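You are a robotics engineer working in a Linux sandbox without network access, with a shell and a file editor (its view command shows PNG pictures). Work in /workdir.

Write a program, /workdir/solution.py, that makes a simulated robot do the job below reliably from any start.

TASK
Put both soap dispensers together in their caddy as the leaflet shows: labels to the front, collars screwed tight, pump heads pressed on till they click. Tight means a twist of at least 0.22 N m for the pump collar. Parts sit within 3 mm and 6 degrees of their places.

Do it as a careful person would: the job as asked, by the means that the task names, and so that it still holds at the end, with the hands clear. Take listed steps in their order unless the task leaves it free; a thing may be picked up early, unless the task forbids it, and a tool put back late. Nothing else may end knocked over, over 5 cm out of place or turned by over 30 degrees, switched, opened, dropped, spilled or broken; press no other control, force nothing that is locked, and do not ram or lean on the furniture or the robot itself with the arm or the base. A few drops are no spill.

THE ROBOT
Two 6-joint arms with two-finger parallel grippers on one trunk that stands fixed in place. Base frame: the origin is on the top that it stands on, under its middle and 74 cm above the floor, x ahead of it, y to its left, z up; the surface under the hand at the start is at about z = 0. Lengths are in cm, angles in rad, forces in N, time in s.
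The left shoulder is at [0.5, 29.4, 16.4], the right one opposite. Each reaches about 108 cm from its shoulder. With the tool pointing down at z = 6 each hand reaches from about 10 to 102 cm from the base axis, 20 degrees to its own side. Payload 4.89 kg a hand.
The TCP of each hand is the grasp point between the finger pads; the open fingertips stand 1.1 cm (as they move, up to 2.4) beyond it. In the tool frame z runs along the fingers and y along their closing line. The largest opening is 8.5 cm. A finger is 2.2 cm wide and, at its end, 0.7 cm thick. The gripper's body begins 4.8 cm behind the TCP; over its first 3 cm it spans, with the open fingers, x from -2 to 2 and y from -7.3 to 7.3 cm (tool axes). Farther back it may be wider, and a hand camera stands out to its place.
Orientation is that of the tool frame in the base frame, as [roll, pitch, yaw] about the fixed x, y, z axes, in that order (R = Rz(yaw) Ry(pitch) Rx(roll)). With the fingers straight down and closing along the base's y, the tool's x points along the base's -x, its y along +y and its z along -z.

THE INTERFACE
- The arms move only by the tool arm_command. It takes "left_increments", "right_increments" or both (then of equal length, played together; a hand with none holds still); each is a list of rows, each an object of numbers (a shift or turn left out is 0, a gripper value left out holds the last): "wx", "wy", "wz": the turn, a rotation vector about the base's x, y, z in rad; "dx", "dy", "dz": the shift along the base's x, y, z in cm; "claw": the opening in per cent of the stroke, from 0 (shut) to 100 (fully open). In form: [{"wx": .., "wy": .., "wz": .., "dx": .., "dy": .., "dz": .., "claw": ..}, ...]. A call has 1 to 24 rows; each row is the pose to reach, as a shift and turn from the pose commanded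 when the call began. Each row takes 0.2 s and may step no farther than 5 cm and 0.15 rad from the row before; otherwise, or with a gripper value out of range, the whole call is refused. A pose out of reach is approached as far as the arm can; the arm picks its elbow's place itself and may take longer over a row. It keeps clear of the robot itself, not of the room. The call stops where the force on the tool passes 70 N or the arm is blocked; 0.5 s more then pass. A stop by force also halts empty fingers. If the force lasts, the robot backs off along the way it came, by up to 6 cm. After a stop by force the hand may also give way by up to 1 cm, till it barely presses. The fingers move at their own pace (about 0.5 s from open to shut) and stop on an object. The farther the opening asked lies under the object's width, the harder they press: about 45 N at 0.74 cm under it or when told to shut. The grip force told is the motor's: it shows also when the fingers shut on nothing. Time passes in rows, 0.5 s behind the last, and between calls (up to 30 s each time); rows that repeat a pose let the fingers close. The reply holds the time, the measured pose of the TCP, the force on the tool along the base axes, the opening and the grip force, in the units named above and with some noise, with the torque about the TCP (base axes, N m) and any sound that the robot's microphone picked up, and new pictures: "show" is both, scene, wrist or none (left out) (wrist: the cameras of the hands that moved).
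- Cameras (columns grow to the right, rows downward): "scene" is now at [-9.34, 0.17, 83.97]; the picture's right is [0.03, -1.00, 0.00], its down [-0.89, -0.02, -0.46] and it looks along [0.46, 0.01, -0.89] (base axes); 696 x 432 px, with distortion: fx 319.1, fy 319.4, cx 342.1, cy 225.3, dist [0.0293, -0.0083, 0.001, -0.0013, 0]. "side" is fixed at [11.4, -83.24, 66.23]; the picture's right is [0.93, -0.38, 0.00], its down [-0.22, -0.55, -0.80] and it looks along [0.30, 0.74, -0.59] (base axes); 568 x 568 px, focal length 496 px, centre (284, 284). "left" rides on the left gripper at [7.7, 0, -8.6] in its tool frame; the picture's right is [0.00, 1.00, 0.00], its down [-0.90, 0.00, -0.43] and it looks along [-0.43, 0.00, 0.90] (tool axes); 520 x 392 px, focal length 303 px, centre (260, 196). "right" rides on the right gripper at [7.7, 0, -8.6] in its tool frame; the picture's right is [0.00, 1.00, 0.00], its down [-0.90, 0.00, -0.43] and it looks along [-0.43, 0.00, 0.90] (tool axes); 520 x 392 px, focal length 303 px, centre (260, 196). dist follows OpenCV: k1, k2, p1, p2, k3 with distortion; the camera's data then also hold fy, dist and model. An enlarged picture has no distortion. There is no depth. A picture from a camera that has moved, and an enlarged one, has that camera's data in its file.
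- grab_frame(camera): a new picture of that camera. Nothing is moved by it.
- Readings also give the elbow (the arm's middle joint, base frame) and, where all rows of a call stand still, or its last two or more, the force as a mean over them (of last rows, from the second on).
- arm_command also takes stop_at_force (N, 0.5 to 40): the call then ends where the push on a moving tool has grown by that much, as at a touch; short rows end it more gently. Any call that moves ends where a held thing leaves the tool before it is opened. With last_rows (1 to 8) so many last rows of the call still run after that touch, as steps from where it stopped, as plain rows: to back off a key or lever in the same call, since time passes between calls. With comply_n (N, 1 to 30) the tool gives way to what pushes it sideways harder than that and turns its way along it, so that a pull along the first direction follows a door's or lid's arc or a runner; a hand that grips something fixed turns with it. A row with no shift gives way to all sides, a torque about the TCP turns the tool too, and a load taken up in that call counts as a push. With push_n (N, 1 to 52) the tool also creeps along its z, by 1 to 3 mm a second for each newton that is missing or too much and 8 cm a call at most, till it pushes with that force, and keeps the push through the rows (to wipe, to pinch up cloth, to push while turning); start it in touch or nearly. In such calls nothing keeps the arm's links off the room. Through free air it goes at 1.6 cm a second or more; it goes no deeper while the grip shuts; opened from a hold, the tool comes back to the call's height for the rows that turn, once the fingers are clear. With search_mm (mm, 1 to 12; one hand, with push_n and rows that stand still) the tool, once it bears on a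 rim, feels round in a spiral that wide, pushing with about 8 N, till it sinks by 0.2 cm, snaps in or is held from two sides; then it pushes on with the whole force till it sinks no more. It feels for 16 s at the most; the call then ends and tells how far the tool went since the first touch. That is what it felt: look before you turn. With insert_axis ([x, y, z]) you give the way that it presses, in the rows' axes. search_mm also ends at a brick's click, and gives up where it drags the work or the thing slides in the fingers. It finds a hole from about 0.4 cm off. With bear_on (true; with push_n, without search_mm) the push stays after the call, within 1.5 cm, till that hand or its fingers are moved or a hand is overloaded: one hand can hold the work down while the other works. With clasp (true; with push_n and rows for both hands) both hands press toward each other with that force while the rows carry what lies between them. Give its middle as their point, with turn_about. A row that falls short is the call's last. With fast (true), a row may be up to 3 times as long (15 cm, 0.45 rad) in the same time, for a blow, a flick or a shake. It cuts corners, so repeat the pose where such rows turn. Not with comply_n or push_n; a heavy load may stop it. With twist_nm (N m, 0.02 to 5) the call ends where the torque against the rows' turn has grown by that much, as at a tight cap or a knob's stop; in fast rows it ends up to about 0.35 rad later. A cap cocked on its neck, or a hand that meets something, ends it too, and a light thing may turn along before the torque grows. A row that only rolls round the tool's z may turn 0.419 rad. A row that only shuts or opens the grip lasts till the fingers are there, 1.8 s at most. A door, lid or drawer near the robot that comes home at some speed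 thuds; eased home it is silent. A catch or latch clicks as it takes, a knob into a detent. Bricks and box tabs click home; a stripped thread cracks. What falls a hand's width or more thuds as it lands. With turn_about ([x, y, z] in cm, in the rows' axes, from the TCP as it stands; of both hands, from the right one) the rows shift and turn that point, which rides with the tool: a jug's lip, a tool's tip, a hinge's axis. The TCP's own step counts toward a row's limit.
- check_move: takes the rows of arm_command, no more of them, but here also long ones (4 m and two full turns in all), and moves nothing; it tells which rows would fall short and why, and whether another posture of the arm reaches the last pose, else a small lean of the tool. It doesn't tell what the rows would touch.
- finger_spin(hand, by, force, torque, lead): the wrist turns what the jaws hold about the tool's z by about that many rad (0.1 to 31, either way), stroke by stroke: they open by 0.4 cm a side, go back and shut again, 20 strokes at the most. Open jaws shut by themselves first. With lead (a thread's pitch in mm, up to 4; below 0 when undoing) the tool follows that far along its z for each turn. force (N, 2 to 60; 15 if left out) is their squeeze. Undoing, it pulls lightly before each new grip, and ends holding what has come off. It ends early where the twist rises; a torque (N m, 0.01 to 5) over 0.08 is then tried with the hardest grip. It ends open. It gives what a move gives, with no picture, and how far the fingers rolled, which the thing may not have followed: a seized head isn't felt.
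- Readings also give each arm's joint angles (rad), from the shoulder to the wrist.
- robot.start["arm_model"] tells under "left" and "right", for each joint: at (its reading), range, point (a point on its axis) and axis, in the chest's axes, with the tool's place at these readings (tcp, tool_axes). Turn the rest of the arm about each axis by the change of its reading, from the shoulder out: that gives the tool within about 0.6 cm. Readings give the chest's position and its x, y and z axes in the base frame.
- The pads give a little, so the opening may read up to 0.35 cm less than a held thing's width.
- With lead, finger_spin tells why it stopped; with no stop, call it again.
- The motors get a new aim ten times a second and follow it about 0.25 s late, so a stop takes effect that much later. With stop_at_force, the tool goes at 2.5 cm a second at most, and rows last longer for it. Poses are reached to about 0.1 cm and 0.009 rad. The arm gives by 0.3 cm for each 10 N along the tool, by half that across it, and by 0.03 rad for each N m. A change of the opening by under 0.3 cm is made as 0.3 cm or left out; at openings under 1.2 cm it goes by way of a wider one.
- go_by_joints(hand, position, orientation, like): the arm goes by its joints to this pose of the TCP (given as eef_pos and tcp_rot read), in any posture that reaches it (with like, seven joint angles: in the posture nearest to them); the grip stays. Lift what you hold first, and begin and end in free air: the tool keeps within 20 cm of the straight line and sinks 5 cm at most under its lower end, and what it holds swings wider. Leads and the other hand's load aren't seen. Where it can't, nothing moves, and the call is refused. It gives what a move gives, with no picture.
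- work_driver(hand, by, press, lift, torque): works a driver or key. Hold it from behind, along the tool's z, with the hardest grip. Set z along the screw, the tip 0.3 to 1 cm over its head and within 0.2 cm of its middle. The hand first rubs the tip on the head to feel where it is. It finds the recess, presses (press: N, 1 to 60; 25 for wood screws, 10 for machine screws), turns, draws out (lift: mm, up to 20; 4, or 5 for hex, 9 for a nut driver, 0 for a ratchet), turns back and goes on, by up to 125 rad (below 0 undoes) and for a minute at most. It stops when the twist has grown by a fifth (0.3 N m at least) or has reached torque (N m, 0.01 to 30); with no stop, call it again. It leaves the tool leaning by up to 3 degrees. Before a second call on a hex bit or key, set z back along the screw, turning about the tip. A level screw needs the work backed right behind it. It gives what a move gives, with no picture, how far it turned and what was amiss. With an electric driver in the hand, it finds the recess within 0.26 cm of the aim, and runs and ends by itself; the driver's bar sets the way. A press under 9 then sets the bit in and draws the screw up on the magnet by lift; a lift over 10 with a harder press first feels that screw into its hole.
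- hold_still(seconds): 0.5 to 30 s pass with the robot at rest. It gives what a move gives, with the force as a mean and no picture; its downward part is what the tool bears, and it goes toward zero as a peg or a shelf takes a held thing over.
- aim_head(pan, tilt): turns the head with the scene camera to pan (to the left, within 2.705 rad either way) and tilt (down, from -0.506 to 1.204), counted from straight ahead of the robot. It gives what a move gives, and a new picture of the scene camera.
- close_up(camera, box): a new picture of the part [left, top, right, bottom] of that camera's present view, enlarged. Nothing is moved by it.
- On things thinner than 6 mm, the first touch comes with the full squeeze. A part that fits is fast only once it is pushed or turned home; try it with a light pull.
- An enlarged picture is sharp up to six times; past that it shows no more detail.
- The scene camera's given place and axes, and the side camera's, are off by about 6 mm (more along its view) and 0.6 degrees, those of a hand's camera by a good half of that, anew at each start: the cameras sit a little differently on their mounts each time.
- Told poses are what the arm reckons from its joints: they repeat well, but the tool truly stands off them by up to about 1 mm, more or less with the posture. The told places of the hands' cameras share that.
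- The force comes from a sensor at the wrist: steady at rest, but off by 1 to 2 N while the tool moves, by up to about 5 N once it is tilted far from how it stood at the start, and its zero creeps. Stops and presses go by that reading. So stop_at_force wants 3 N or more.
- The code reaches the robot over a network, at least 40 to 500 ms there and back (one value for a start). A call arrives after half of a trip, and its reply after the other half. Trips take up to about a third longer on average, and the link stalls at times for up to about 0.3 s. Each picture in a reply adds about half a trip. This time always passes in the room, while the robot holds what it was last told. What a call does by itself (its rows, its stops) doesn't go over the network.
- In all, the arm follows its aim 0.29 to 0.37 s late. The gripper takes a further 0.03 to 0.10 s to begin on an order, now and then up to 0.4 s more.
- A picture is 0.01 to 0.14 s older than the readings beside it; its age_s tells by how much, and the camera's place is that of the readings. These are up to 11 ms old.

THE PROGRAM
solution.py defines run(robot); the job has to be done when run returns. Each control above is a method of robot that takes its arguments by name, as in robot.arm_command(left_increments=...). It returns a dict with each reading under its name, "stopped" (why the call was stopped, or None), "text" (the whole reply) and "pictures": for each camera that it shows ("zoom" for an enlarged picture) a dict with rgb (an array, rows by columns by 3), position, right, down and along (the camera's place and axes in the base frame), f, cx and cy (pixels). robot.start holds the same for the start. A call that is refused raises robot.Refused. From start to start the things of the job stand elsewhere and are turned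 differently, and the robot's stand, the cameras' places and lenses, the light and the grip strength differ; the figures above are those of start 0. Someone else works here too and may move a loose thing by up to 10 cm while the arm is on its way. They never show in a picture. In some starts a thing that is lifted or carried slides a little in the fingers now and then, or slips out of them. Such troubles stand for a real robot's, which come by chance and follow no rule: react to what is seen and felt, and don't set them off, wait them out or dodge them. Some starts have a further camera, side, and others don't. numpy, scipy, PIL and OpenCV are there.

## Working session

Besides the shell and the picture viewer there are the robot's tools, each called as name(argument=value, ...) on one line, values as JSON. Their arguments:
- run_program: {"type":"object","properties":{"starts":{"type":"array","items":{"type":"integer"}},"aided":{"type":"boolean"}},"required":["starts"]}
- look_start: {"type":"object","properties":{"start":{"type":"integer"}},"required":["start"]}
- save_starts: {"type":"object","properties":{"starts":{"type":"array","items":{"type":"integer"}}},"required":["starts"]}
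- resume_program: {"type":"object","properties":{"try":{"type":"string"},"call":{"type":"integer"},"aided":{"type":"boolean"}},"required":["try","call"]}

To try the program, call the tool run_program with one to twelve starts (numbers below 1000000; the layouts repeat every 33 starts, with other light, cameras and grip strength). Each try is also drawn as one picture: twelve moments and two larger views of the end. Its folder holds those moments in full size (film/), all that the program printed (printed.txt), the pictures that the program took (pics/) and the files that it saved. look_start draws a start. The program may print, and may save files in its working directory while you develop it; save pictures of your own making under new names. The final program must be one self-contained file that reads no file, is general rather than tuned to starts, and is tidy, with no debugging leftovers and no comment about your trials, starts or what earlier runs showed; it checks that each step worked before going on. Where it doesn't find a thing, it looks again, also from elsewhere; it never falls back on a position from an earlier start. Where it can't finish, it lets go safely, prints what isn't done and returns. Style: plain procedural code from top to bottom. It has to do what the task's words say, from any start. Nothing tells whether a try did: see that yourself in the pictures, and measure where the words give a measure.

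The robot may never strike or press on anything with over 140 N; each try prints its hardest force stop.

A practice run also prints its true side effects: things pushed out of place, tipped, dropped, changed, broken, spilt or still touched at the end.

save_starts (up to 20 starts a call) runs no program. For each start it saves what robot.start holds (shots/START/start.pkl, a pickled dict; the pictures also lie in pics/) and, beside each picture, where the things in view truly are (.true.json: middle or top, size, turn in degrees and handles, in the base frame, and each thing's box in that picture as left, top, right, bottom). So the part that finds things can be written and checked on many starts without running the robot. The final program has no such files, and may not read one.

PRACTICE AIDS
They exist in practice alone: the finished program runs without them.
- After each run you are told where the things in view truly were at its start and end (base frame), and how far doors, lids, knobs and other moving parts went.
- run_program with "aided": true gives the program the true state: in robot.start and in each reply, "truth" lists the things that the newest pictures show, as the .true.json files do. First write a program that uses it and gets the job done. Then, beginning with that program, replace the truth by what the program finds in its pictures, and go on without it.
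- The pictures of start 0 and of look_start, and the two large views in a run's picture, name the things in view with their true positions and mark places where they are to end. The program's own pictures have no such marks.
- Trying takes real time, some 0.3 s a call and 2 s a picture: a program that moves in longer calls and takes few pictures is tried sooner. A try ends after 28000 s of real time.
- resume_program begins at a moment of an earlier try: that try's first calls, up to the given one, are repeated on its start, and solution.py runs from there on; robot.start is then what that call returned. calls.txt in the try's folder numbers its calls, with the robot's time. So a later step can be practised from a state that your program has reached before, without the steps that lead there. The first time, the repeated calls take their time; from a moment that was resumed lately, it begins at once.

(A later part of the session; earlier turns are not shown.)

```bash
cd /workdir; ls runs/037_start434 runs/037_start442; cat runs/037_start434/* 2>/dev/null | head -20; grep -n "" runs/037_start407/log.txt | sed -n '1,140p' | cut -c1-200
```

```text
runs/037_start434:
d
fail
k
log.txt
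pics
printed.txt
solution.py
st

runs/037_start442:
d
fail
k
log.txt
pics
printed.txt
solution.py
st
===== survey [('bottle', 'amber bottle')] call 0 cpu 0 real 0
2 4s L park<travel<overview<survey n13  p[40.94 27.97 54.  ] tilt0 yaw-0 gap8.52 g0 F[-0.5 -0.3  0.3]  
4 7s R travel<overview<survey n11  p[ 45.14 -44.03  34.99] tilt25 yaw0 gap8.52 g0 F[-0.3  0.1 -0.5]  
5 R grab_frame look<overview<survey
7 9s R travel<overview<survey n6  p[ 44.61 -26.96  34.8 ] tilt29 yaw-0 gap8.52 g0 F[-0.1  0.1 -0.1]  
8 R grab_frame look<overview<survey
10 11s R travel<overview<survey n4  p[ 51.41 -20.01  35.88] tilt13 yaw0 gap8.52 g0 F[ 0.   0.1 -0.9]  
11 R grab_frame look<overview<survey
13 13s R travel<overview<survey n6  p[ 35.26 -12.03  34.99] tilt25 yaw-0 gap8.52 g0 F[ 0.3  0.  -1. ]  
14 R grab_frame look<overview<survey
16 18s R park<travel<overview<survey n10  p[ 40.02 -46.04  41.97] tilt0 yaw0 gap8.52 g0 F[ 0.3 -0.3 -1. ]  
18 21s L travel<overview<survey n11  p[40.68  4.4  34.77] tilt28 yaw1 gap8.52 g0 F[0.  0.5 0.1]  
19 L grab_frame look<overview<survey
21 23s L travel<overview<survey n5  p[32.88 18.45 35.29] tilt36 yaw11 gap8.52 g0 F[ 0.  -1.2  0.3]  
22 L grab_frame look<overview<survey
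24 25s L travel<overview<survey n5  p[45.7  28.55 35.44] tilt44 yaw18 gap8.52 g0 F[-1.1 -0.5  0.1]  
25 L grab_frame look<overview<survey
27 27s L travel<overview<survey n4  p[49.6  33.04 35.97] tilt32 yaw9 gap8.52 g0 F[-0.2 -1.1 -0.1]  
28 L grab_frame look<overview<survey
30 29s L travel<overview<survey n5  p[52.25 29.69 35.73] tilt14 yaw-0 gap8.52 g0 F[ 0.  -0.4 -0.1]  
1:===== survey [('bottle', 'amber bottle')] call 0 cpu 0 real 1
2:2 5s R travel<overview<survey n14  p[ 45.2  -43.97  34.95] tilt25 yaw-0 gap8.53 g0 F[-0.6  0.7  0.7]  
3:3 R grab_frame look<overview<survey
4:5 9s L park<travel<overview<survey n13  p[40.94 28.02 53.94] tilt0 yaw-0 gap8.53 g0 F[-0.2 -0.2 -0.2]  
5:7 11s R travel<overview<survey n6  p[ 44.58 -27.03  34.75] tilt29 yaw0 gap8.53 g0 F[-0.7  0.3  0.9]  
6:8 R grab_frame look<overview<survey
7:10 13s R travel<overview<survey n4  p[ 51.5  -19.95  35.89] tilt13 yaw0 gap8.53 g0 F[-0.2 -0.1  0.2]  
8:11 R grab_frame look<overview<survey
9:13 15s R travel<overview<survey n6  p[ 35.24 -12.08  34.88] tilt25 yaw-0 gap8.53 g0 F[-0.4  0.6  0.6]  
10:14 R grab_frame look<overview<survey
11:16 21s R park<travel<overview<survey n10  p[ 40.   -45.97  42.05] tilt0 yaw-0 gap8.53 g0 F[ 0.2  0.1 -0.1]  
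12:18 24s L travel<overview<survey n11  p[40.82  4.49 34.79] tilt28 yaw2 gap8.53 g0 F[-0.7  0.1  0.8]  
13:19 L grab_frame look<overview<survey
14:21 26s L travel<overview<survey n5  p[32.97 18.58 35.23] tilt37 yaw11 gap8.53 g0 F[0.  0.3 0.5]  
15:22 L grab_frame look<overview<survey
16:24 28s L travel<overview<survey n6  p[45.88 28.63 35.39] tilt44 yaw17 gap8.53 g0 F[-1.   0.4  1.2]  
17:25 L grab_frame look<overview<survey
18:27 30s L travel<overview<survey n4  p[49.68 33.22 35.89] tilt32 yaw10 gap8.53 g0 F[-0.6  0.4  0.3]  
19:28 L grab_frame look<overview<survey
20:30 32s L travel<overview<survey n5  p[52.39 29.8  35.76] tilt14 yaw-1 gap8.53 g0 F[-0.6  0.5 -0.2]  
21:31 L grab_frame look<overview<survey
22:33 37s L travel<calibrate<survey n7  p[31.95 18.53 31.95] tilt0 yaw-0 gap8.53 g0 F[-0.1  0.1  0. ]  
23:34 L close_up look<calibrate<survey
24:36 39s L travel<calibrate<survey n4  p[31.84  9.58 26.04] tilt0 yaw-0 gap8.53 g0 F[0.  0.1 0.3]  
25:37 L close_up look<calibrate<survey
26:39 41s L travel<calibrate<survey n4  p[31.91 18.54 21.94] tilt0 yaw0 gap8.53 g0 F[-0.3 -0.1  0.1]  
27:40 L close_up look<calibrate<survey
28:42 45s L travel<calibrate<survey n14  p[31.92 18.57 22.08] tilt0 yaw90 gap8.53 g0 F[-0.3 -0.1  0.1]  
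29:43 L close_up look<calibrate<survey
30:45 50s L travel<calibrate<survey n20  p[31.95 18.53 21.95] tilt0 yaw-49 gap8.53 g0 F[-0.3 -0.1  0.1]  
31:46 52s L travel<calibrate<survey n7  p[31.86 18.59 22.07] tilt0 yaw-90 gap8.53 g0 F[-0.1  0.2  0.1]  
32:47 L close_up look<calibrate<survey
33:    mount left [0.63 0.6  0.59 0.62 0.62]
34:49 58s L park<travel<calibrate<survey n20  p[35.87  9.75 93.98] tilt85 yaw-32 gap8.53 g0 F[-1.6 -2.5  4.2]  
35:51 63s R travel<calibrate<survey n19  p[32.36 18.22 31.99] tilt0 yaw-0 gap8.53 g0 F[ 0.7 -0.1  0.1]  
36:52 R close_up look<calibrate<survey
37:54 65s R travel<calibrate<survey n4  p[32.43  9.19 26.01] tilt0 yaw-0 gap8.53 g0 F[0.6 0.4 0.7]  
38:55 R close_up look<calibrate<survey
39:57 67s R travel<calibrate<survey n4  p[32.35 18.26 21.99] tilt0 yaw0 gap8.53 g0 F[ 0.4 -0.3  0.2]  
40:58 R close_up look<calibrate<survey
41:60 70s R travel<calibrate<survey n14  p[32.35 18.26 21.97] tilt0 yaw90 gap8.53 g0 F[0.3 0.1 0.4]  
42:61 R close_up look<calibrate<survey
43:63 76s R travel<calibrate<survey n20  p[32.38 18.25 22.  ] tilt0 yaw-49 gap8.53 g0 F[ 0.1 -0.1  0.1]  
44:64 78s R travel<calibrate<survey n7  p[32.37 18.26 21.99] tilt0 yaw-90 gap8.53 g0 F[0.4 0.4 0. ]  
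45:65 R close_up look<calibrate<survey
46:    mount right [0.62 0.6  0.62 0.64 0.63]
47:     pump board 0.48 at[35.09 -4.96 -0.  ] tilt0.0 yaw-179 err[ 0.09  0.04 -0.  ] truetilt0 dyaw0
48:     caddy 0.34 at[32.39 18.26 -0.  ] tilt0.0 yaw-178 err[-0.01  0.05 -0.  ] truetilt0 dyaw0
49:     bottle board 0.60 at[34.9  44.05 -0.  ] tilt0.0 yaw-180 err[-0.1   0.05 -0.2 ] truetilt0 dyaw0
50:     leaflet 0.49 at[60.69 20.15 -0.  ] tilt0.0 yaw170 err[-0.01  0.05 -0.05] truetilt0 dyaw0
51:     basket 0.32 at[ 37.04 -35.22  -0.  ] tilt0.0 yaw179
52:     green bottle 0.48 at[20.23 45.18  0.  ] tilt0.0 yaw76 err[-0.17  0.18 -0.05] truetilt0 dyaw178
53:     insert 0.43 at[42.68 -9.38  1.4 ] tilt0.0 yaw179 err[0.08 0.02 0.  ] truetilt0 dyaw-2
54:     insert 0.41 at[42.49 -0.39  1.4 ] tilt0.0 yaw-180 err[0.09 0.01 0.  ] truetilt0 dyaw-1
55:     head 0.45 at[35.16 -9.46  1.  ] tilt0.0 yaw-179 err[0.04 0.03 0.  ] truetilt0 dyaw-0
56:     head 0.43 at[35.46  0.67  1.  ] tilt0.0 yaw-113 err[ 0.05  0.15 -0.  ] truetilt0 dyaw-1
57:     collar 0.53 at[ 27.22 -13.07   1.  ] tilt0.0 yaw-1 err[ 0.02  0.13 -0.  ] truetilt0 dyaw178
58:     collar 0.46 at[25.55  1.02  1.  ] tilt0.0 yaw-3 err[ 0.05  0.12 -0.  ] truetilt0 dyaw90
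59:     seal 0.52 at[21.34 32.88  0.  ] tilt0.0 yaw0 err[-0.06  0.08  0.  ] truetilt0 dyaw126
60:     seal 0.48 at[37.88 62.43  0.  ] tilt0.0 yaw0 err[-0.12  0.13  0.  ] truetilt0 dyaw-77
61:     sleeve 0.38 at[19.   17.11 -0.  ] tilt0.0 yaw-1 err[-0.1   0.11 -0.  ] truetilt0 dyaw-160
62:     sleeve 0.31 at[24.39 19.26 -0.  ] tilt0.0 yaw0 err[-0.01  0.16 -0.  ] truetilt0 dyaw93
63:     amber bottle 0.23 at[32.51 34.26  0.74] tilt18.7 yaw-49 err[ 0.02  0.25 -0.31] truetilt18 dyaw-3
64:    spare seal 0.19 at[18.79 17.12  0.  ] tilt0.0 yaw-0 err[ -2.61 -15.68   0.  ] truetilt0 dyaw126
65:    spare green bottle 0.17 at[ 74.89 -53.42   1.53] tilt55.0 yaw129 err[ 51.67 -94.76  -0.93] truetilt0 dyaw-129
66:    spare head 0.14 at[38.02 61.72 -0.  ] tilt0.0 yaw85 err[ 3.24 63.74 -1.  ] truetilt0 dyaw-163
67:    spare sleeve 0.14 at[ 28.99 -23.3    0.  ] tilt0.0 yaw-1 err[  9.89 -40.3    0.  ] truetilt0 dyaw-160
68:    cpu 60 corr {'left': array([-0.13,  0.09, -0.1 , -0.51, -0.22, -0.05]), 'right': array([-0.53, -0.24, -0.57, -0.07,  0.22,  0.  ])}
69:===== install [('bottle', 'amber bottle')] call 65 cpu 62 real 425
70:67 113s R travel<reach_one<inspect<grasp n20  p[38.24 22.   23.92] tilt19 yaw49 gap8.53 g0 F[ 0.   0.5 -0.2]  
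71:68 115s R travel<reach_one<inspect<grasp n7  p[40.19 22.89 24.8 ] tilt24 yaw87 gap8.53 g0 F[-0.2 -0.4  0. ]  
72:69 R close_up look<inspect<grasp<fetch
73:71 121s R park<travel<reach_one<inspect n20  p[ 40.78 -42.62  41.37] tilt0 yaw0 gap8.53 g0 F[ 0.1 -0.2  0. ]  
74:72 122s R park<travel<reach_one<inspect n2  p[ 40.07 -46.05  42.06] tilt0 yaw-0 gap8.53 g0 F[0.5 0.5 0.5]  
75:74 127s L travel<reach_one<inspect<grasp n20  p[22.84 24.59 24.75] tilt24 yaw-3 gap8.53 g0 F[0.3 0.4 0.6]  
76:75 L close_up look<inspect<grasp<fetch
77:    recognise amber bottle 0.42 at[32.4  34.    0.96] tilt18.2 yaw-43 err[ 0.01  0.04 -0.07] truetilt18 dyaw3
78:    label True [ 2.43  0.   -1.18 -1.86] amber bottle 0.42 at[32.4  34.    0.96] tilt18.2 yaw-43 err[ 0.01  0.04 -0.07] truetilt18 dyaw3
79:77 132s L travel<hover_over<grasp<fetch n9  p[32.39 28.91 16.63] tilt18 yaw44 gap7.45 g0 F[0.6 0.8 0.4]  
80:    plan 3 left cost-0.7 gap7.4 directTrue nearFalse p[32.41 31.66  8.1 ] z[-0.    0.31 -0.95] y[-0.71  0.67  0.22]
81:78 L close_up look<grasp<fetch<install
82:    recognise amber bottle 0.44 at[32.41 34.    0.93] tilt18.2 yaw-43 err[ 0.01  0.04 -0.1 ] truetilt18 dyaw3
83:    label True [ 2.41  0.   -1.14 -1.87] amber bottle 0.44 at[32.41 34.    0.93] tilt18.2 yaw-43 err[ 0.01  0.04 -0.1 ] truetilt18 dyaw3
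84:80 138s L travel<hover_over<grasp<fetch n2  p[32.48 28.83 16.66] tilt18 yaw44 gap7.45 g0 F[0.3 1.  0.1]  
85:    plan 3 left cost-1.2 gap7.4 directTrue nearTrue p[32.41 31.66  8.07] z[-0.    0.31 -0.95] y[-0.71  0.67  0.22]
86:81 142s L feel<grasp<fetch<install n19 {'stop_at_force': 8} p[32.4  31.65  8.06] tilt18 yaw44 gap7.45 g0 F[-0.1  0.5  0.3]  
87:82 143s L set_gap<take_hold<grasp<fetch n1  p[32.38 31.63  8.09] tilt18 yaw44 gap5.41 g33 F[-0.4  0.6  1.5]  
88:83 144s L glide<rise<lift<fetch n1  p[32.4  31.63  9.04] tilt18 yaw44 gap5.41 g33 F[ 0.   0.4 -1.3]  
89:84 146s L glide<lift<fetch<install n2  p[32.37 30.4  12.89] tilt18 yaw44 gap5.41 g33 F[ 0.3  0.7 -1.8]  
90:86 150s L travel<reach_one<put_on<install n20  p[33.95 24.24 26.43] tilt3 yaw-66 gap5.41 g33 F[-0.2  0.3 -1.4]  
91:87 152s L travel<reach_one<put_on<install n5  p[34.17 22.92 18.2 ] tilt0 yaw-87 gap5.41 g34 F[ 0.1  0.  -0.8]  
92:88 L close_up look<check_grip<put_on<install
93:    grip [-0.04 -0.04  7.51] axis [ 0.  0. -1.] amber bottle 0.46 at[34.16 22.93 10.69] tilt0.3 yaw-178 err[-0.05  0.    0.04] truetilt0 dyaw-1
94:89 L close_up look<sight_caddy<sight_seat<put_on
95:    caddy [-0.1  -0.06] caddy 0.45 at[32.29 18.19 -0.  ] tilt0.0 yaw-178 err[-0.11 -0.01 -0.  ] truetilt0 dyaw0
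96:    seat True [0.46, 0.45] caddy 0.34 at[32.29 18.19 -0.  ] tilt0.0 yaw-178 err[-0.11 -0.01 -0.  ] truetilt0 dyaw0
97:90 154s L glide<put_on<install n2  p[32.08 22.78 13.77] tilt0 yaw-88 gap5.41 g33 F[ 0.1  0.  -1. ]  
98:91 155s L glide<put_on<install n1  p[32.17 22.84 11.85] tilt0 yaw-87 gap5.41 g33 F[-0.1  0.1 -1.1]  
99:92 160s L feel<put_on<install n20 {'stop_at_force': 5} p[32.16 22.83  8.97] tilt0 yaw-87 gap5.41 g33 F[ 0.   0.1 -0.7]  
100:93 162s L feel<put_on<install n6 {'stop_at_force': 5} p[32.18 22.83  8.28] tilt0 yaw-87 gap5.41 g33 F[-0.1  0.3  0.6] STOP stopped in row 6 (left hand): touch 
101:94 163s L set_gap<let_go<install n1  p[32.18 22.83  8.27] tilt0 yaw-87 gap6.63 g0 F[-0.1  0.1  0.5]  
102:95 164s L glide<rise<install n3  p[32.12 22.84 14.26] tilt0 yaw-87 gap6.63 g0 F[-0.3 -0.1  0. ]  
103:97 168s L travel<reach_one<is_home<install n16  p[24.14 22.45 22.03] tilt0 yaw2 gap8.53 g0 F[0.1 0.2 0.3]  
104:98 L close_up look<is_home<install
105:    label True [3.69 0.   0.   0.  ] amber bottle 0.45 at[32.09 22.8   0.79] tilt0.0 yaw-178 err[-0.11  0.   -0.06] truetilt0 dyaw-1
106:    home True [-0.02  0.01 -0.01] amber bottle 0.45 at[32.09 22.8   0.79] tilt0.0 yaw-178 err[-0.11  0.   -0.06] truetilt0 dyaw-1
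107:## 168 s: the bottle is fitted (amber bottle)
108:===== install [('bottle', 'green bottle')] call 98 cpu 72 real 546
109:100 171s L travel<reach_one<inspect<grasp n6  p[23.52 35.84 25.72] tilt35 yaw11 gap8.53 g0 F[-0.1  0.7  0.4]  
110:101 L close_up look<inspect<grasp<fetch
111:103 176s L travel<reach_one<inspect<grasp n16  p[33.21 49.16 23.46] tilt36 yaw-94 gap8.53 g0 F[-0.4  0.3  0.9]  
112:104 L close_up look<inspect<grasp<fetch
113:    recognise green bottle 0.53 at[20.32 45.01  0.  ] tilt0.0 yaw79 err[-0.08  0.01 -0.05] truetilt0 dyaw-179
114:    label True [ 1.63 -1.85 -1.27  0.  ] green bottle 0.53 at[20.32 45.01  0.  ] tilt0.0 yaw-101 err[-0.08  0.01 -0.05] truetilt0 dyaw1
115:106 180s L travel<hover_over<grasp<fetch n14  p[24.99 44.14 15.23] tilt30 yaw-11 gap7.45 g0 F[-0.4 -0.1  0.7]  
116:    plan 2 left cost1.0 gap7.4 directTrue nearFalse p[20.57 44.96  7.45] z[-0.49  0.1  -0.87] y[ 0.19  0.98 -0.  ]
117:107 L close_up look<grasp<fetch<install
118:    recognise green bottle 0.53 at[20.32 44.99  0.  ] tilt0.0 yaw-101 err[-0.08 -0.01 -0.05] truetilt0 dyaw1
119:    label True [ 1.64 -1.81 -1.26  0.  ] green bottle 0.53 at[20.32 44.99  0.  ] tilt0.0 yaw-101 err[-0.08 -0.01 -0.05] truetilt0 dyaw1
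120:109 182s L travel<hover_over<grasp<fetch n2  p[24.98 44.12 15.22] tilt30 yaw-11 gap7.45 g0 F[-0.6  0.3  1. ]  
121:    plan 2 left cost0.6 gap7.4 directTrue nearTrue p[20.57 44.94  7.45] z[-0.49  0.09 -0.87] y[0.19 0.98 0.  ]
122:110 187s L feel<grasp<fetch<install n20 {'stop_at_force': 8} p[20.54 44.85  7.49] tilt30 yaw-11 gap7.45 g0 F[-0.4  0.3  0.9]  
123:111 188s L set_gap<take_hold<grasp<fetch n1  p[20.55 44.85  7.52] tilt30 yaw-11 gap5.41 g33 F[-0.1 -0.4  2.3]  
124:112 189s L glide<rise<lift<fetch n2  p[20.55 44.85 10.68] tilt30 yaw-11 gap5.41 g34 F[ 0.1  0.6 -0.4]  
125:113 190s L glide<lift<fetch<install n2  p[22.55 44.49 14.15] tilt30 yaw-11 gap5.41 g34 F[-0.7  0.2 -1. ]  
126:115 194s L travel<reach_one<put_on<install n16  p[34.33 13.43 18.14] tilt30 yaw-88 gap5.41 g33 F[ 0.   0.9 -0.9]  
127:116 L close_up look<check_grip<put_on<install
128:    grip [-3.51  0.16  6.66] axis [ 0.5  -0.   -0.87] green bottle 0.03 at[34.47 13.68 10.62] tilt0.3 yaw-178 err[ 0.15 -0.21  2.87] truetilt9 dyaw-1
129:117 L close_up look<sight_caddy<sight_seat<put_on
130:    caddy [ 0.06 -0.03] caddy 0.42 at[32.35 18.16 -0.  ] tilt0.0 yaw-178 err[-0.05 -0.04 -0.  ] truetilt0 dyaw0
131:    seat True [0.03, 0.42] caddy 0.34 at[32.35 18.16 -0.  ] tilt0.0 yaw-178 err[-0.05 -0.04 -0.  ] truetilt0 dyaw0
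132:118 196s L glide<put_on<install n2  p[32.55 13.31 13.88] tilt30 yaw-88 gap5.41 g34 F[ 2.9  1.2 -0.1]  
133:119 197s L glide<put_on<install n1  p[32.52 12.71 13.01] tilt30 yaw-88 gap5.41 g35 F[  0.  -10.5  34.3]  
134:## 197 s: the left arm was held up
135:121 200s L travel<reach_one<put_on<install n7  p[34.24 13.96 16.86] tilt30 yaw-88 gap5.41 g33 F[ 0.4  0.9 -0.4]  
136:## 200 s: the left arm was held up on its way
137:122 L close_up look<check_grip<set_down<fetch
138:    grip [-3.51  0.06  5.7 ] axis [ 0.5  -0.   -0.87] green bottle 0.09 at[34.21 13.73 10.17] tilt0.6 yaw-178 err[ 0.06 -0.85  3.32] truetilt14 dyaw0
139:124 204s L travel<reach_one<set_down<fetch n12  p[44.9  27.24 10.41] tilt30 yaw-60 gap5.41 g33 F[-3.2  2.5 13.8]  
140:125 205s L feel<set_down<fetch<install n15 {'stop_at_force': 4} p[44.89 27.14 10.42] tilt30 yaw-60 gap5.41 g33 F[0.1 1.7 2.1] STOP stopped in row 2 (left hand): touch 
```

```bash
cd /workdir; cat src/g_handle.py
```

```text
# ---------------------------------------------------------------- picking up and setting down

def holding(width, at, bite, squeeze, spins, lean=-1):
    """width: between the pads. at: the frame on the part at whose origin they pinch it.
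    bite: how far the fingertips reach past that. squeeze: how far under the width they are told to close.
    spins: the angles about that frame's z at which it can be held.
    lean: how far the tool may lean from that axis when the part is put on its seat."""
    return SimpleNamespace(width=width, at=at, bite=bite, squeeze=squeeze, spins=spins, lean=lean,
                           round=spins is ALL_ROUND)


ALL_ROUND, SQUARE, ANY_LEAN = range(0, 360, 15), range(0, 360, 90), range(-135, 136, 15)
HOLDS = {'amber bottle': holding(5.4, frame(7 * Z), 1.5, 1.0, SQUARE, 30),
         'green bottle': holding(5.4, frame(7 * Z), 1.5, 1.0, SQUARE, 30),
         'seal': holding(2.78, frame(0.71 * Z), 0.45, 0.55, ALL_ROUND, 15),
         'insert': holding(0.77, frame(11.8 * Z), 1.25, 0.77, ALL_ROUND, 75),
         'collar': holding(3.5, frame(Z), 0.7, 0.7, ALL_ROUND, 15),
         'sleeve': holding(1.5, frame(0.6 * Z), 0.35, 0.6, ALL_ROUND, 15),
         'head': holding(2.6, frame(1.6 * Z), 0.75, 1.0, (0, 180, 25, -25, 155, 205), 15)}
# Further holds, to turn a fallen part over or to get it into the open.
MAKESHIFTS = {**{kind: [holding(2.8, frame(10.8 * Z), 0.8, 0.8, ALL_ROUND)] for kind in POCKETS},
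              'seal': [holding(2.1, frame(0.15 * Z), 0.35, 0.55, ALL_ROUND)],
              'insert': [holding(1.5, frame(8.2 * Z), 0.5, 0.7, ALL_ROUND),
                         holding(0.53, frame(5 * Z), 0.4, 0.53, ALL_ROUND)],
              'head': [holding(2.6, frame(1.6 * Z), 0.5, 1.0,
                               [side + spin for side in (90, 270) for spin in (-50, -40, -30, 30, 40, 50)]),
                       holding(1.6, frame(0.5 * Z), 0.5, 0.7, ALL_ROUND),
                       holding(0.78, frame((2.9, 0, 1.65)), 0.5, 0.78, (0, 180))]}


def recognise(part, views):
    """Finds the part's pose in close views. If it isn't there, it is struck off.
    Of an insert that doesn't show in the rack, the fingers have to tell."""
    guess, is_sure, lowest = make_thing(part.kind, part.pose), part.score > SURE, lowest_of(part)
    settle(part, sights_of(part, views), 0.3)
    if part.score < 0.4 or tilt_of(part.pose) > 1:
        reach, ground = 3.5 if part.kind in POCKETS else 1.2, lowest if lowest > 5 else None
        rival = identify(part.kind, core_of(part), views, TILTS[part.kind], reach, all_but(part), ground)
        if rival.score > part.score + 0.05:
            part.pose, part.score = rival.pose, rival.score
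    is_racked = (part.kind == 'insert' and tilt_of(guess.pose) < 10
                 and any(gap_between(guess.pose, pose) < 0.7 for pose in rack_poses()))
    if part.score < LIKELY and is_racked and not part.tried:
        part.pose, part.score = guess.pose, LIKELY
    elif part.score < (LIKELY if len(views) > 1 else 0.1):
        S.things, S.outdated = all_but(part), S.outdated or is_sure
        S.refuted.append(guess)
        raise Setback(f'the {part.kind} is not where it was seen')


def face_label(bottle, views):
    """Turns the bottle's frame so that its front is the side likeliest to bear the label. True if that is certain."""
    signs = label_signs(bottle, views)
    bottle.pose = bottle.pose @ turned(Z, 90 * np.argmax(signs + (0.1, 0, 0, 0)))
    return signs.max() > 0.8 or np.sort(signs)[-2] < -0.8


def is_blocked(hand, poses, part):
    """For each tool pose, whether the arm itself or some thing stands between the hand's camera and the part."""
    lines = np.linspace(middle_of(part), (poses @ S.mount[hand])[:, :3, 3], 16, axis=1)[:, 1:]
    centres, radii, link = body_of(hand, poses, postures(hand, poses)[0], WIDEST)
    from_arm = room_between(lines, 0.5, centres[:, link < 4], radii[link < 4])
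    return np.minimum(from_arm, room_among(all_but(part), lines, 0)).min(1) < 0


def inspect(part):
    """Looks at the part from two sides for its pose, and at a bottle from a third if its label is still in doubt."""
    views, is_bottle = [], part.kind in POCKETS
    ways = [turned(Z, heading)[:3, :3] @ turned(Y, slope)[:3, 2] for heading in range(0, 360, 30) for slope in (25, 40)]
    for count in (1, 2, 3):
        middle, radius = middle_of(part), part.shape.radius
        sides = np.flatnonzero(np.abs(label_signs(part, S.views + views)) < 0.8) if is_bottle else []
        gains = [sum(way @ (part.pose @ turned(Z, 90 * side))[:3, 0] > 0.35 for side in sides)
                 + min([angle_between(way, eye_pose(view)[:3, 3] - middle) for view in views] + [45]) / 10
                 for way in ways]
        poses = np.array([camera_at('left', middle + (20 + 2 * radius) * way, middle, down)
                          for way in ways for down in (X, Y, -Y, -X)])
        penalties = [8 * is_blocked(hand, poses, part) - np.repeat(gains, 4) for hand in HANDS]
        hand, _ = reach_one(HANDS, poses, penalties)
        views.append(look(hand, middle, 2.5 * radius + 5))
        if count > 1:
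            recognise(part, views)
            if not is_bottle or face_label(part, views):
                break
    return views


def grips_on(part, hold, leans):
    """Tool poses that hold the part, each with its lean from the part's axis and how far off their best place the
    pads are."""
    pose, grips = part.pose @ hold.at, []
    if hold.round and 1 < tilt_of(pose) < 179:
        pose = pose @ turned(Z, np.degrees(np.arctan2(pose[2, 1], pose[2, 0])))
    for lean in leans:
        nominal = turned(Y, lean) @ DOWNWARD @ frame((hold.bite - fingertip(hold.width)) * Z)
        if part.kind in POCKETS:
            lowers, backs = ((0, 2.4, 4.8), (0, 1.2)) if abs(lean) > 60 else ([0], [0])
            shifts = [(frame(-lower * Z) @ nominal @ frame(-back * Z), lower / 3 + 2 * back)
                      for lower in lowers for back in backs]
        else:
            is_ring = part.kind in ('seal', 'sleeve')
            asides = (0, -0.45, 0.45, -0.88, 0.88) if lean else (0, -0.55, 0.55) if is_ring else [0]
            backs = np.arange(0, hold.bite - 0.15, 0.25) if lean else [0]
            shifts = [(nominal @ frame((aside, 0, -back)), np.hypot(aside, 1.5 * back))
                      for aside in asides for back in backs]
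        spins = np.array([pose @ turned(Z, spin) for spin in hold.spins])
        grips += [(tool, lean, off) for shifted, off in shifts for tool in spins @ shifted if tool[2, 2] < -0.35]
    return grips


def plan_grasps(part, seat, hold, leans):
    """Ways to take the part by that hold at those leans from its axis.
    Along its axis alone, they have to suit its seat too."""
    grips, others, plans = grips_on(part, hold, leans), all_but(part), []
    for play_room in () if not grips else (2.0, 1.0) if part.kind in POCKETS else (1.4, 0.7):
        gap, (tools, lean, off) = hold.width + play_room, map(np.array, zip(*grips))
        free = (tool_room(tools, gap, S.things) > SNUG) & (tool_room(tools, hold.width + 0.4, S.things) > SNUG)
        tools, lean, off = tools[free], lean[free], off[free]
        if not free.any():
            continue
        hovers = tools @ frame(-(9 if part.kind in POCKETS else 6) * Z)
        crowded = (2 * (1.2 - tool_room(frame(Z) @ tools, gap, others)).clip(0)
                   + 6 * (0.3 - tool_room(tools, gap, others)).clip(0))
        slope = np.degrees(np.arccos(-tools[:, 2, 2].clip(-1, 1)))
        hidden = 3 * (lean > 0) * (part.kind == 'insert')       # it would point away from the camera
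        cost = crowded + hidden + 2 * off - play_room + (slope / 30) ** 2 + (lean / 30) ** 2
        detour = 7 - 1.5 * tool_room(inverse(part.pose) @ tools, gap, []).clip(-3, 0)
        for tried in part.tried:
            cost += 3 * (np.abs(tools[:, :3, 1] @ tried[:3, 1]) > 0.9)
        for hand in HANDS:
            strain = (effort(hand, tools, gap, others) + effort(hand, hovers, gap, S.things)) / 2
            total = cost + strain + 0.5 * (hand != S.busy)
            onward = np.where(np.abs(lean) <= hold.lean, 0, np.inf)
            if not hold.round:
                seated = seat @ inverse(part.pose) @ tools
                onward += effort(hand, seated, hold.width + 1.5, all_but(part, *of_kind('caddy'))) / 2
            total += np.minimum(onward, detour) if len(leans) > 1 else onward
            plans += [SimpleNamespace(cost=total[i], hand=hand, tool=tools[i], hover=hovers[i], gap=gap, hold=hold,
                                      direct=np.isfinite(onward[i]),
                                      at_hand=is_near(tool_pose(hand), hovers[i], 3, 0.4))
                      for i in np.flatnonzero(np.isfinite(total))]
    return plans


def hover_over(part, seat, choices, loyalty):
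    """Takes a hand over the part for the best grip that it can get to. Choices of hold and leans that give none are
    struck off. loyalty: how much worse a grip may be over which a hand stands already."""
    while choices:
        tried = []
        for plan in sorted(plan_grasps(part, seat, *choices[0]), key=lambda plan: plan.cost - loyalty * plan.at_hand):
            is_new = not any(plan.hand == other.hand and is_near(plan.tool, other.tool, 9, 0.4) for other in tried)
            if is_new and len(tried) < 20:
                if travel(plan.hand, plan.hover, plan.gap, [plan.tool]):
                    return plan
                tried.append(plan)
        choices.pop(0)
    part.tried.append(np.eye(4))
    raise Setback(f'the {part.kind} cannot be reached')


def take_hold(hand, part, hold):
    """Closes the fingers on the part and checks that they have it."""
    set_gap(hand, hold.width - hold.squeeze)
    if abs(gap_of(hand) - hold.width + 0.1) > 0.3:
        raise Setback(f'the fingers missed the {part.kind}')
    part.hand, part.gap, part.grip = hand, gap_of(hand), inverse(tool_pose(hand)) @ part.pose
    S.held = part


def grasp(part, seat):
    """Looks closely and takes hold of the part; it is held direct if that grip will do for putting it on its seat."""
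    views = inspect(part) if part.kind in POCKETS or tilt_of(part.pose) > 1 or part.tried else []
    holds = [HOLDS[part.kind], *MAKESHIFTS.get(part.kind, [])]
    choices = [(holds[0], [0])] + [(hold, ANY_LEAN) for hold in holds]
    for count in range(4):
        plan = hover_over(part, seat, choices, 1.5 * count ** 2)
        is_hidden = is_blocked(plan.hand, plan.hover[None], part)[0]
        if (count and plan.at_hand) or (is_hidden and views):
            break
        if is_hidden:
            views = inspect(part)
            continue
        views.append(look(plan.hand, middle_of(part), 2 * part.shape.radius + 3.5))
        if score_of(part, sights_of(part, views[-1:])) < 0.12:
            views = views[-1:]
        recognise(part, views)
        if part.score < LIKELY:
            views = inspect(part)
        elif part.kind in POCKETS:
            face_label(part, views)
    else:
        raise Setback(f'the pose of the {part.kind} stays unclear')
    part.tried.append(plan.tool)
    feel(plan.hand, plan.hover, plan.tool, 8, 0.5)
    if gap_between(tool_pose(plan.hand), plan.tool) > 0.25:
        raise Setback(f'the fingers met something on their way to the {part.kind}')
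    take_hold(plan.hand, part, plan.hold)
    part.tried, part.direct, S.fruitless = [], plan.direct, False


def lift(part):
    """Lifts the part off its peg or out of its rack, then draws back the way that the hand came."""
    upright = tilt_of(part.pose) < 10
    rise(part.hand, 13 if upright and part.kind == 'insert' else 3.2 if upright and part.kind in POCKETS else 1)
    glide(part.hand, tool_pose(part.hand) @ frame(-4 * Z), 2.5)


def check_grip():
    """Looks at the held part: it may have slid or turned between the pads, and a seal's thin flange may sit cocked."""
    part, hand = S.held, S.held.hand
    view = look(hand, middle_of(part), 2 * part.shape.radius + 3)
    tool, slide = view.fingers.pose, min(1.5, part.shape.radius)
    shift = (0.02 if part.kind in POCKETS else 0.08, 0.05, 0.05)
    cock, spin = 0.05 if part.kind == 'seal' else 0.002, 0.03 if part.kind == 'head' else 0.001
    part.pose = tool @ part.grip
    seen_in, axes = sights_of(part, [view], slide), tool[:3, :3]
    swung = [tool @ turned(Y, angle) @ part.grip for angle in spread(20, 10 / part.shape.radius)]
    fit(part, seen_in, (*shift, 0.001, 0.004, spin), 0.1, axes)
    if part.kind == 'seal':
        refit(part, seen_in, (0, 0, 0), (*shift, cock, cock, spin), axes)
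    refit(part, seen_in, (0, 0.13, slide), (*shift[:2], 0.15, 0.001, 0.004, spin), axes)
    refit(part, seen_in, (0, 0, 0), (*shift, 0.001, 0.012, spin), axes, swung, toll=0.12)
    refit(part, seen_in, (slide / 2, 0, slide), (0.5, 0.05, 0.5, cock, 0.1, spin), axes, swung, toll=0.2)
    part.grip = inverse(tool) @ part.pose
    part.pose = tool_pose(hand) @ part.grip


def let_go(hand):
    S.held = None
    set_gap(hand, min(gap_of(hand) + 1.2, WIDEST))


def free_spots(count):
    """Open places on the bare bench top, handy to both arms and to the caddy."""
    spots = grid(np.arange(18, 50, 3), np.arange(-30, 46, 3), [0.5])
    room = room_among(all_but(S.held), spots, 0, 8.0)
    from_bases = np.min([np.hypot(*(spots - arm.points[0]).T[:2]) for arm in S.arms.values()], axis=0)
    cost = np.hypot(*(spots - middle_of(of_kind('caddy')[0])).T[:2]) / 10 - room + (36 - from_bases).clip(0)
    best = [i for i in np.argsort(cost) if room[i] > 0.6 * S.held.shape.radius + 1.5]
    return spots[best[:count]] - 0.5 * Z


def bench_places(part):
    """Tool poses that put the held part on the bench top, as near to upright as the hand can turn it, and their costs.
    A bottle that wouldn't stand is laid flat, so that it can be taken from the side of its neck."""
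    hand, axis, others = part.hand, part.grip[:3, 2], all_but(part)
    upright = np.degrees(np.arctan2(axis[0], -axis[2]))
    tilts = {max(0, abs(upright) - lean) for lean in (90, 75, 60, 45)}
    if part.kind in (*POCKETS, 'insert'):
        tilts = {90 if tilt > 10 or part.kind == 'insert' else tilt for tilt in tilts}
    places = list(itertools.product(enumerate(free_spots(14)), range(0, 360, 30)))
    goals, costs = [], []
    for tilt in tilts:
        leaning = turned(Y, upright - np.copysign(tilt, upright)) @ DOWNWARD @ part.grip
        poses = [resting(part.shape, turned(Z, heading) @ leaning, spot, 0) for (_, spot), heading in places]
        poses = np.array(poses) @ inverse(part.grip)
        short = max(0, 0.2 - tool_room(poses[:1], part.gap, [])[0])
        poses = frame((short + 0.3) * Z) @ poses
        cost = tilt / 5 + 20 * short + np.array([rank / 4 for (rank, _), _ in places])
        cost += (effort(hand, poses, WIDEST, others) + effort(hand, poses @ frame(-6 * Z), WIDEST, others)) / 2
        if tilt == 90:
            regrips = poses @ turned(Y, np.copysign(40, upright) - upright) @ frame(-4 * Z)
            efforts = [effort(hand, regrips @ turned(Z, spin), WIDEST, others) for spin in (0, 180)]
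            cost += np.min(efforts, axis=0).clip(0, 30)
        goals, costs = [*goals, *poses], [*costs, *cost]
    return np.array(goals), np.array(costs)


def rack_places(insert):
    """Tool poses that hang the held insert into the rack's hole farthest from the other insert, and their costs."""
    others = [other for other in of_kind('insert') if other is not insert]
    hole = max(rack_poses(), key=lambda pose: sum(gap_between(pose, other.pose) for other in others))
    goals = np.array([hole @ turned(Z, spin) @ inverse(insert.grip) for spin in ALL_ROUND])
    return goals, effort(insert.hand, goals, WIDEST, all_but(insert, *of_kind('pump board')))


def set_down():
    """Puts the held part on a free place; an insert that is held by its stem goes into the rack."""
    part, hand = S.held, S.held.hand
    check_grip()
    is_for_rack = part.kind == 'insert' and part.direct
    (goals, costs), height = (rack_places(part), 12.5) if is_for_rack else (bench_places(part), 3)
    goal = goals[reach_one([hand], frame(height * Z) @ goals, penalties=costs, beyond=goals)[1]]
    feel(hand, frame(height * Z) @ goal, frame(-0.4 * Z) @ goal, 4, 0.25)
    let_go(hand)
    glide(hand, tool_pose(hand) @ frame(-6 * Z), 2.5)
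```

```bash
cd /workdir; cat src/h_steps.py
```

```text
# ---------------------------------------------------------------- putting the dispensers together

def seating(height, entry, rest, slack, guide, plain_tries):
    """height: of the part's foot over the bench when it is home. entry: how much higher it may first touch.
    rest: how much higher it is when the hand has lowered it. slack: within so much of that, it is surely on its seat.
    guide: the part by which the hand aims. plain_tries: how often it aims anew before it feels round for the way in."""
    return SimpleNamespace(height=height, entry=entry, rest=rest, slack=slack, guide=guide, plain_tries=plain_tries)


SEATS = {'bottle': seating(CADDY_FLOOR, 2.8, 0, 1.5, None, 1),
         'seal': seating(11.5, 0.6, 0.25, 0.22, 'bottle', 1),
         'insert': seating(2.3, 10.0, 0, 1.5, 'seal', 3),
         'collar': seating(10.8, 4.9, 0.9, 0.4, 'insert', 0),
         'sleeve': seating(12.8, 2.9, 0, 0.9, 'insert', 0),
         'head': seating(14.55, 1.15, 0.65, 0.9, 'insert', 1)}
TIGHT = 0.22
POCKET_PLAY = 2.6                       # tightening turns a bottle clockwise in its pocket by up to so many degrees
FAINT = 0.15


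def seat_of(step, pocket):
    """The pose of that step's part when it is home."""
    seat = of_kind('caddy')[0].pose @ frame((0, POCKETS[pocket], SEATS[step].height))
    if SEATS[step].guide:
        seat[:2, 3] = S.stacks[pocket][SEATS[step].guide].pose[:2, 3]
    return seat @ turned(Z, -POCKET_PLAY / 2 if step == 'head' else 0)


def showing(part, pose):
    """What there is to see of the part when it sits at that pose on a bottle."""
    return make_thing('stem' if part.kind == 'insert' else part.kind, pose)


def seek_caddy(hand):
    """Looks for the caddy from high above the place where it last stood."""
    place = middle_of(of_kind('caddy')[0])
    poses = [camera_at(hand, place + (0, y, 44), place, X) for y in (-9, 9)]
    if not place_fixture('caddy', [look(hand) for pose in poses if travel(hand, pose)]):
        raise Setback('the caddy was not found')


def sight_caddy(hand):
    """The caddy as the hand's camera shows it near its place."""
    caddy = of_kind('caddy')[0]
    seen_in = sights_of(caddy, [look(hand, middle_of(caddy), 22)])
    found = make_thing('caddy', caddy.pose)
    fit(found, seen_in, LEVEL, 0.15)
    refit(found, seen_in, (1.5, 1.5, 0), LEVEL)
    return found


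def sight_seat(hand, step, pocket):
    """Measures where the caddy and the part that takes the next one stand. False if the caddy isn't where it was."""
    found, stack = sight_caddy(hand), S.stacks[pocket]
    if found.score < 0.2:
        return False
    move_caddy(found.pose)
    if SEATS[step].guide:
        guide = stack[SEATS[step].guide]
        seen_in = sights_of(guide, [look(hand, apply(guide.pose, (guide.shape.height - 1) * Z), 9)])
        found, give = showing(guide, guide.pose), (0.3, 0.3, 0.01, 0.0005, 0.0005, 0.005)
        fit(found, seen_in, give, 0.1)
        if refit(found, seen_in, (0.5, 0.5, 0), give) > FAINT:
            guide.pose[:2, 3] = found.pose[:2, 3] + found.pose[:2, 2] * guide.shape.height
        elif found.score < FAINT / 2 or guide is list(stack.values())[-1]:
            if guide is list(stack.values())[-1]:
                stack.popitem()
            raise Setback(f'the {guide.kind} no longer shows on its seat')
    return True


def excess(part, step):
    """How much higher the part is than the hand should be able to lower it."""
    return part.pose[2, 3] - SEATS[step].height - SEATS[step].rest


def put_on(step, pocket):
    """Lowers the held part onto its seat: a collar onto the thread, a head till it clicks.
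    A hand that leans too far to see the seat has the other hand look for it."""
    part, hand, seat = S.held, S.held.hand, SEATS[step]
    spins = ALL_ROUND if HOLDS[part.kind].round else [0]
    is_blind = angle_between(part.grip[:3, 2], -Z) > 35
    if is_blind:
        seek_caddy(other_hand(hand))
    for attempt in range(3):
        goals = np.array([seat_of(step, pocket) @ turned(Z, spin) @ inverse(part.grip) for spin in spins])
        costs = effort(hand, goals, WIDEST, all_but(part, of_kind('caddy')[0], *S.stacks[pocket].values()))
        hovers = [frame((seat.entry + 7) * Z + 2 * side * goal[:3, 1]) @ goal for goal in goals for side in (1, -1)]
        _, index = reach_one([hand], hovers, np.repeat(costs, 2), beyond=np.repeat(frame(seat.rest * Z) @ goals, 2, 0))
        check_grip()
        if not is_blind and not sight_seat(hand, step, pocket):
            seek_caddy(other_hand(hand))
            continue
        goal = seat_of(step, pocket) @ turned(Z, spins[index // 2]) @ inverse(part.grip)
        aside = np.cross(goal[:3, 1], Z) * (0, -0.6, 0.6)[attempt] * (step == 'insert')
        above, bottom = frame((seat.entry + 0.7) * Z + aside) @ goal, frame((seat.rest - 0.2) * Z) @ goal
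        glide(hand, frame(2 * Z) @ above)
        glide(hand, above)
        is_untouched = feel(hand, above, bottom, 5, 0.3 if step == 'insert' else 0.15)
        if is_untouched and not is_blind and sight_caddy(hand).score < 0.06:
            glide(hand, above)
            continue
        if excess(part, step) > 0.25:
            check_grip()
        if excess(part, step) > 0.25 and attempt >= seat.plain_tries:
            play(hand, [tool_pose(hand)] * 2, push_n=9, search_mm=3, insert_axis=[0, 0, -1])
        elif 0.25 < excess(part, step) < seat.slack and step != 'head':
            feel(hand, tool_pose(hand), bottom, 5, 0.15)
        if excess(part, step) < seat.slack and (step != 'head' or press_home(seat_of(step, pocket))):
            return
        rise(hand, seat.entry + 2 - seat.rest - excess(part, step))
    raise Setback(f'the {part.kind} does not go onto its seat')


def tighten(hand, collar, seat):
    """Screws the collar down, then proves the twist with the hardest grip."""
    hold = HOLDS['collar']

    def square(foot, spin=0):
        place = np.r_[collar.pose[:2, 3], foot + hold.at[2, 3] - hold.bite + fingertip(hold.width)]
        return frame(place) @ turned(Z, yaw_of(tool_pose(hand)) + 180 + spin) @ DOWNWARD

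    S.held = None
    if not is_near(tool_pose(hand), square(collar.pose[2, 3]), 0.2, 0.025):
        set_gap(hand, hold.width + 1.2)
        glide(hand, square(collar.pose[2, 3]))
    for _ in range(3):
        note(S.robot.finger_spin(hand=hand, by=25, force=20, torque=TIGHT + 0.04, lead=3))
        set_gap(hand, hold.width + 1.2)
        regrips = np.array([square(seat[2, 3] + 0.2, spin) for spin in (0, -30, 30)])
        glide(hand, regrips[np.abs(postures(hand, regrips)[0][:, 5]).argmin()])
        set_gap(hand, 0)
        gripped = tool_pose(hand)
        if gap_of(hand) < hold.width - 0.4:
            break
        play(hand, [gripped @ turned(Z, 0.7 * k) for k in range(1, 21)], twist_nm=TIGHT + 0.05)
        if 'torque' in (S.reply['stopped'] or ''):
            return
    raise Setback('the collar does not come tight')


def press_home(seat):
    """Pushes the held head onto the stem till it clicks, and sets its nozzle to the front. True if it has gone on."""
    head, hand = S.held, S.held.hand
    home = frame((seat[2, 3] - head.pose[2, 3]) * Z) @ tool_pose(hand)
    for force in (22, 32):
        if not head.clicked:
            feel(hand, tool_pose(hand), frame(-GIVE * (force + 3) * Z) @ home, force, 0.08)
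            play(hand, [frame(GIVE * S.reply[hand + '_contact_force'][2] * Z) @ tool_pose(hand)])
    check_grip()
    facing = nudged(head.pose, 0, Z * turn_of(seat @ inverse(head.pose)), head.pose[:3, 3])
    if angle_between(head.pose[:3, 0], facing[:3, 0]) > 2:
        glide(hand, facing @ inverse(head.grip))
    return head.clicked or head.pose[2, 3] < seat[2, 3] + 0.2


def is_home(part, step, pocket):
    """Looks at the part that was just let go, from further sides if need be. True if it sits where and as it should."""
    hand, seat, views = S.busy, seat_of(step, pocket), []
    aim = apply(seat, 12 * Z if step == 'insert' else part.shape.middle)
    size, tipping = (9, 0.002) if step == 'insert' else (2 * part.shape.radius + 3, 0.03)
    for bearings in ((0, 15, -15) if step == 'bottle' else (), (35, 55, 15), (-35, -55, -15)):
        if bearings:
            front = frame((8, 0, 22 - seat[2, 3])) @ turned(Z, 180) @ DOWNWARD
            fronts = [seat @ turned(Z, bearing) @ front for bearing in bearings]
            reach_one([hand], fronts, penalties=np.arange(3))
        views.append(look(hand, aim, size))
        found, seen_in, higher = showing(part, seat), sights_of(part, views[-2:]), 0.7 * (len(views) > 2)
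        fit(found, seen_in, (0.3, 0.3, 0.02, 0.002, 0.002, 0.1), 0.15)
        refit(found, seen_in, (0.7, 0.7, higher), (0.2, 0.2, 0.01 + higher / 7, tipping, tipping, 0.1))
        part.pose, part.score = found.pose, found.score
        if step == 'bottle':
            face_label(part, views)
        turn = np.degrees(np.linalg.norm(turn_of(part.pose @ inverse(seat))))
        askew = turn if step in ('bottle', 'head') else tilt_of(part.pose)
        if part.score > FAINT and gap_between(part.pose, seat) < 0.5 and askew < (4 if step == 'head' else 7):
            return True
    if part.score < 2 * FAINT:
        part.pose = seat
    return False


def fetch(kind, step, pocket):
    """Gets the step's part into a hand, upright. True if the hand has taken it on the stem, where it was left."""
    for _ in range(4):
        if S.held:
            set_down()
        part = next_part(kind, seat_of(step, pocket))
        grasp(part, seat_of(step, pocket))
        is_in_line = np.hypot(*(part.pose - seat_of(step, pocket))[:2, 3]) < 0.5
        if SEATS[step].guide == 'insert' and is_in_line and excess(part, step) < 0.5:
            return True
        lift(part)
        if part.direct:
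            return False
    raise Setback(f'the {kind} could not be stood upright')


def open_jobs():
    """The steps still to do, in the leaflet's order.
    The bottle in hand goes first; one that gives trouble waits for the other."""
    in_hand = S.held.kind if S.held else None
    pockets = sorted(S.stacks, key=lambda pocket: -1 if pocket == in_hand else S.attempts['bottle', pocket] // 3)
    return [(step, pocket) for step in SEATS for pocket in pockets if step not in S.stacks[pocket]]


def install():
    """Fetches the part for the next step, fits it and checks it.
    A part still in hand gets one more try with that grip; an insert, which would roll away, is not put down at all."""
    step, pocket = open_jobs()[0]
    kind = pocket if step == 'bottle' else step
    S.attempts[step, pocket] += 1
    if S.held and S.held.kind == kind and S.held.direct:
        S.held.direct = kind == 'insert'
        put_on(step, pocket)
    elif not fetch(kind, step, pocket) or (step == 'head' and not press_home(seat_of(step, pocket))):
        put_on(step, pocket)
    part, hand, seat = S.held, S.held.hand, seat_of(step, pocket)
    if step == 'collar':
        tighten(hand, part, seat)
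    let_go(hand)
    rise(hand, 6)
    if not is_home(part, step, pocket):
        raise Setback(f'the {kind} does not sit as it should')
    part.pose = frame(np.r_[(part.pose - seat)[:2, 3], 0]) @ seat
    S.stacks[pocket][step] = part
    print(f'{S.reply["clock"]:.0f} s: the {step} is fitted ({pocket})')


def back_off():
    """After a setback: the hand lets go unless it carries a part, and draws back if it is down among the things."""
    hand = S.busy
    if not S.held and S.reply[hand + '_grip_force'] > 3:
        let_go(hand)
    if room_among(all_but(S.held), tool_pose(hand)[None, :3, 3], 0, 5.0)[0] < 4 or tool_pose(hand)[2, 3] < 8:
        play(hand, straight(tool_pose(hand), tool_pose(hand) @ frame(-6 * Z), 2.5))


def persist(action, *arguments):
    """Tries the action till it works, a few times at most."""
    for attempt in range(8):
        try:
            if attempt:
                back_off()
            action(*arguments)
            return True
        except (Setback, S.robot.Refused) as setback:
            print(f'{S.reply["clock"]:.0f} s: {setback}')
    return False


def begin(robot):
    S.robot, S.reply, S.held, S.busy = robot, robot.start, None, 'left'
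    S.arms = {hand: make_arm(hand) for hand in HANDS}
    S.mount = {hand: inverse(tool_pose(hand)) @ camera_pose(robot.start['pictures'][hand]) for hand in HANDS}
    S.correction, S.calibrated = {hand: np.eye(4) for hand in HANDS}, set()
    S.things = [make_thing('arm base', frame((*arm.points[0, :2], 0))) for arm in S.arms.values()]
    S.things += [make_thing('mast', np.eye(4)), make_thing('walls', frame(NEAREST_BOARD))]
    S.stacks, S.attempts = {pocket: {} for pocket in POCKETS}, collections.Counter()
    S.spares, S.refuted, S.views, S.searches, S.outdated, S.fruitless = [], [], [], 0, True, False


def run(robot):
    begin(robot)
    if persist(survey):
        for bottle in sorted(of_kind(*POCKETS), key=lambda bottle: gap_between(bottle.pose, of_kind('caddy')[0].pose)):
            S.stacks[bottle.kind] = S.stacks.pop(bottle.kind)
        while open_jobs() and sum(S.attempts.values()) < 60 and persist(install):
            pass
    if open_jobs():
        persist(back_off)
    if S.held:
        persist(set_down)
    for hand in (S.busy, other_hand(S.busy)):
        persist(park, hand, parkings(hand))
    undone = ', '.join(f'{step} ({pocket})' for step, pocket in open_jobs())
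    print(f'Not done: {undone}' if undone else 'Both dispensers are put together.')
```

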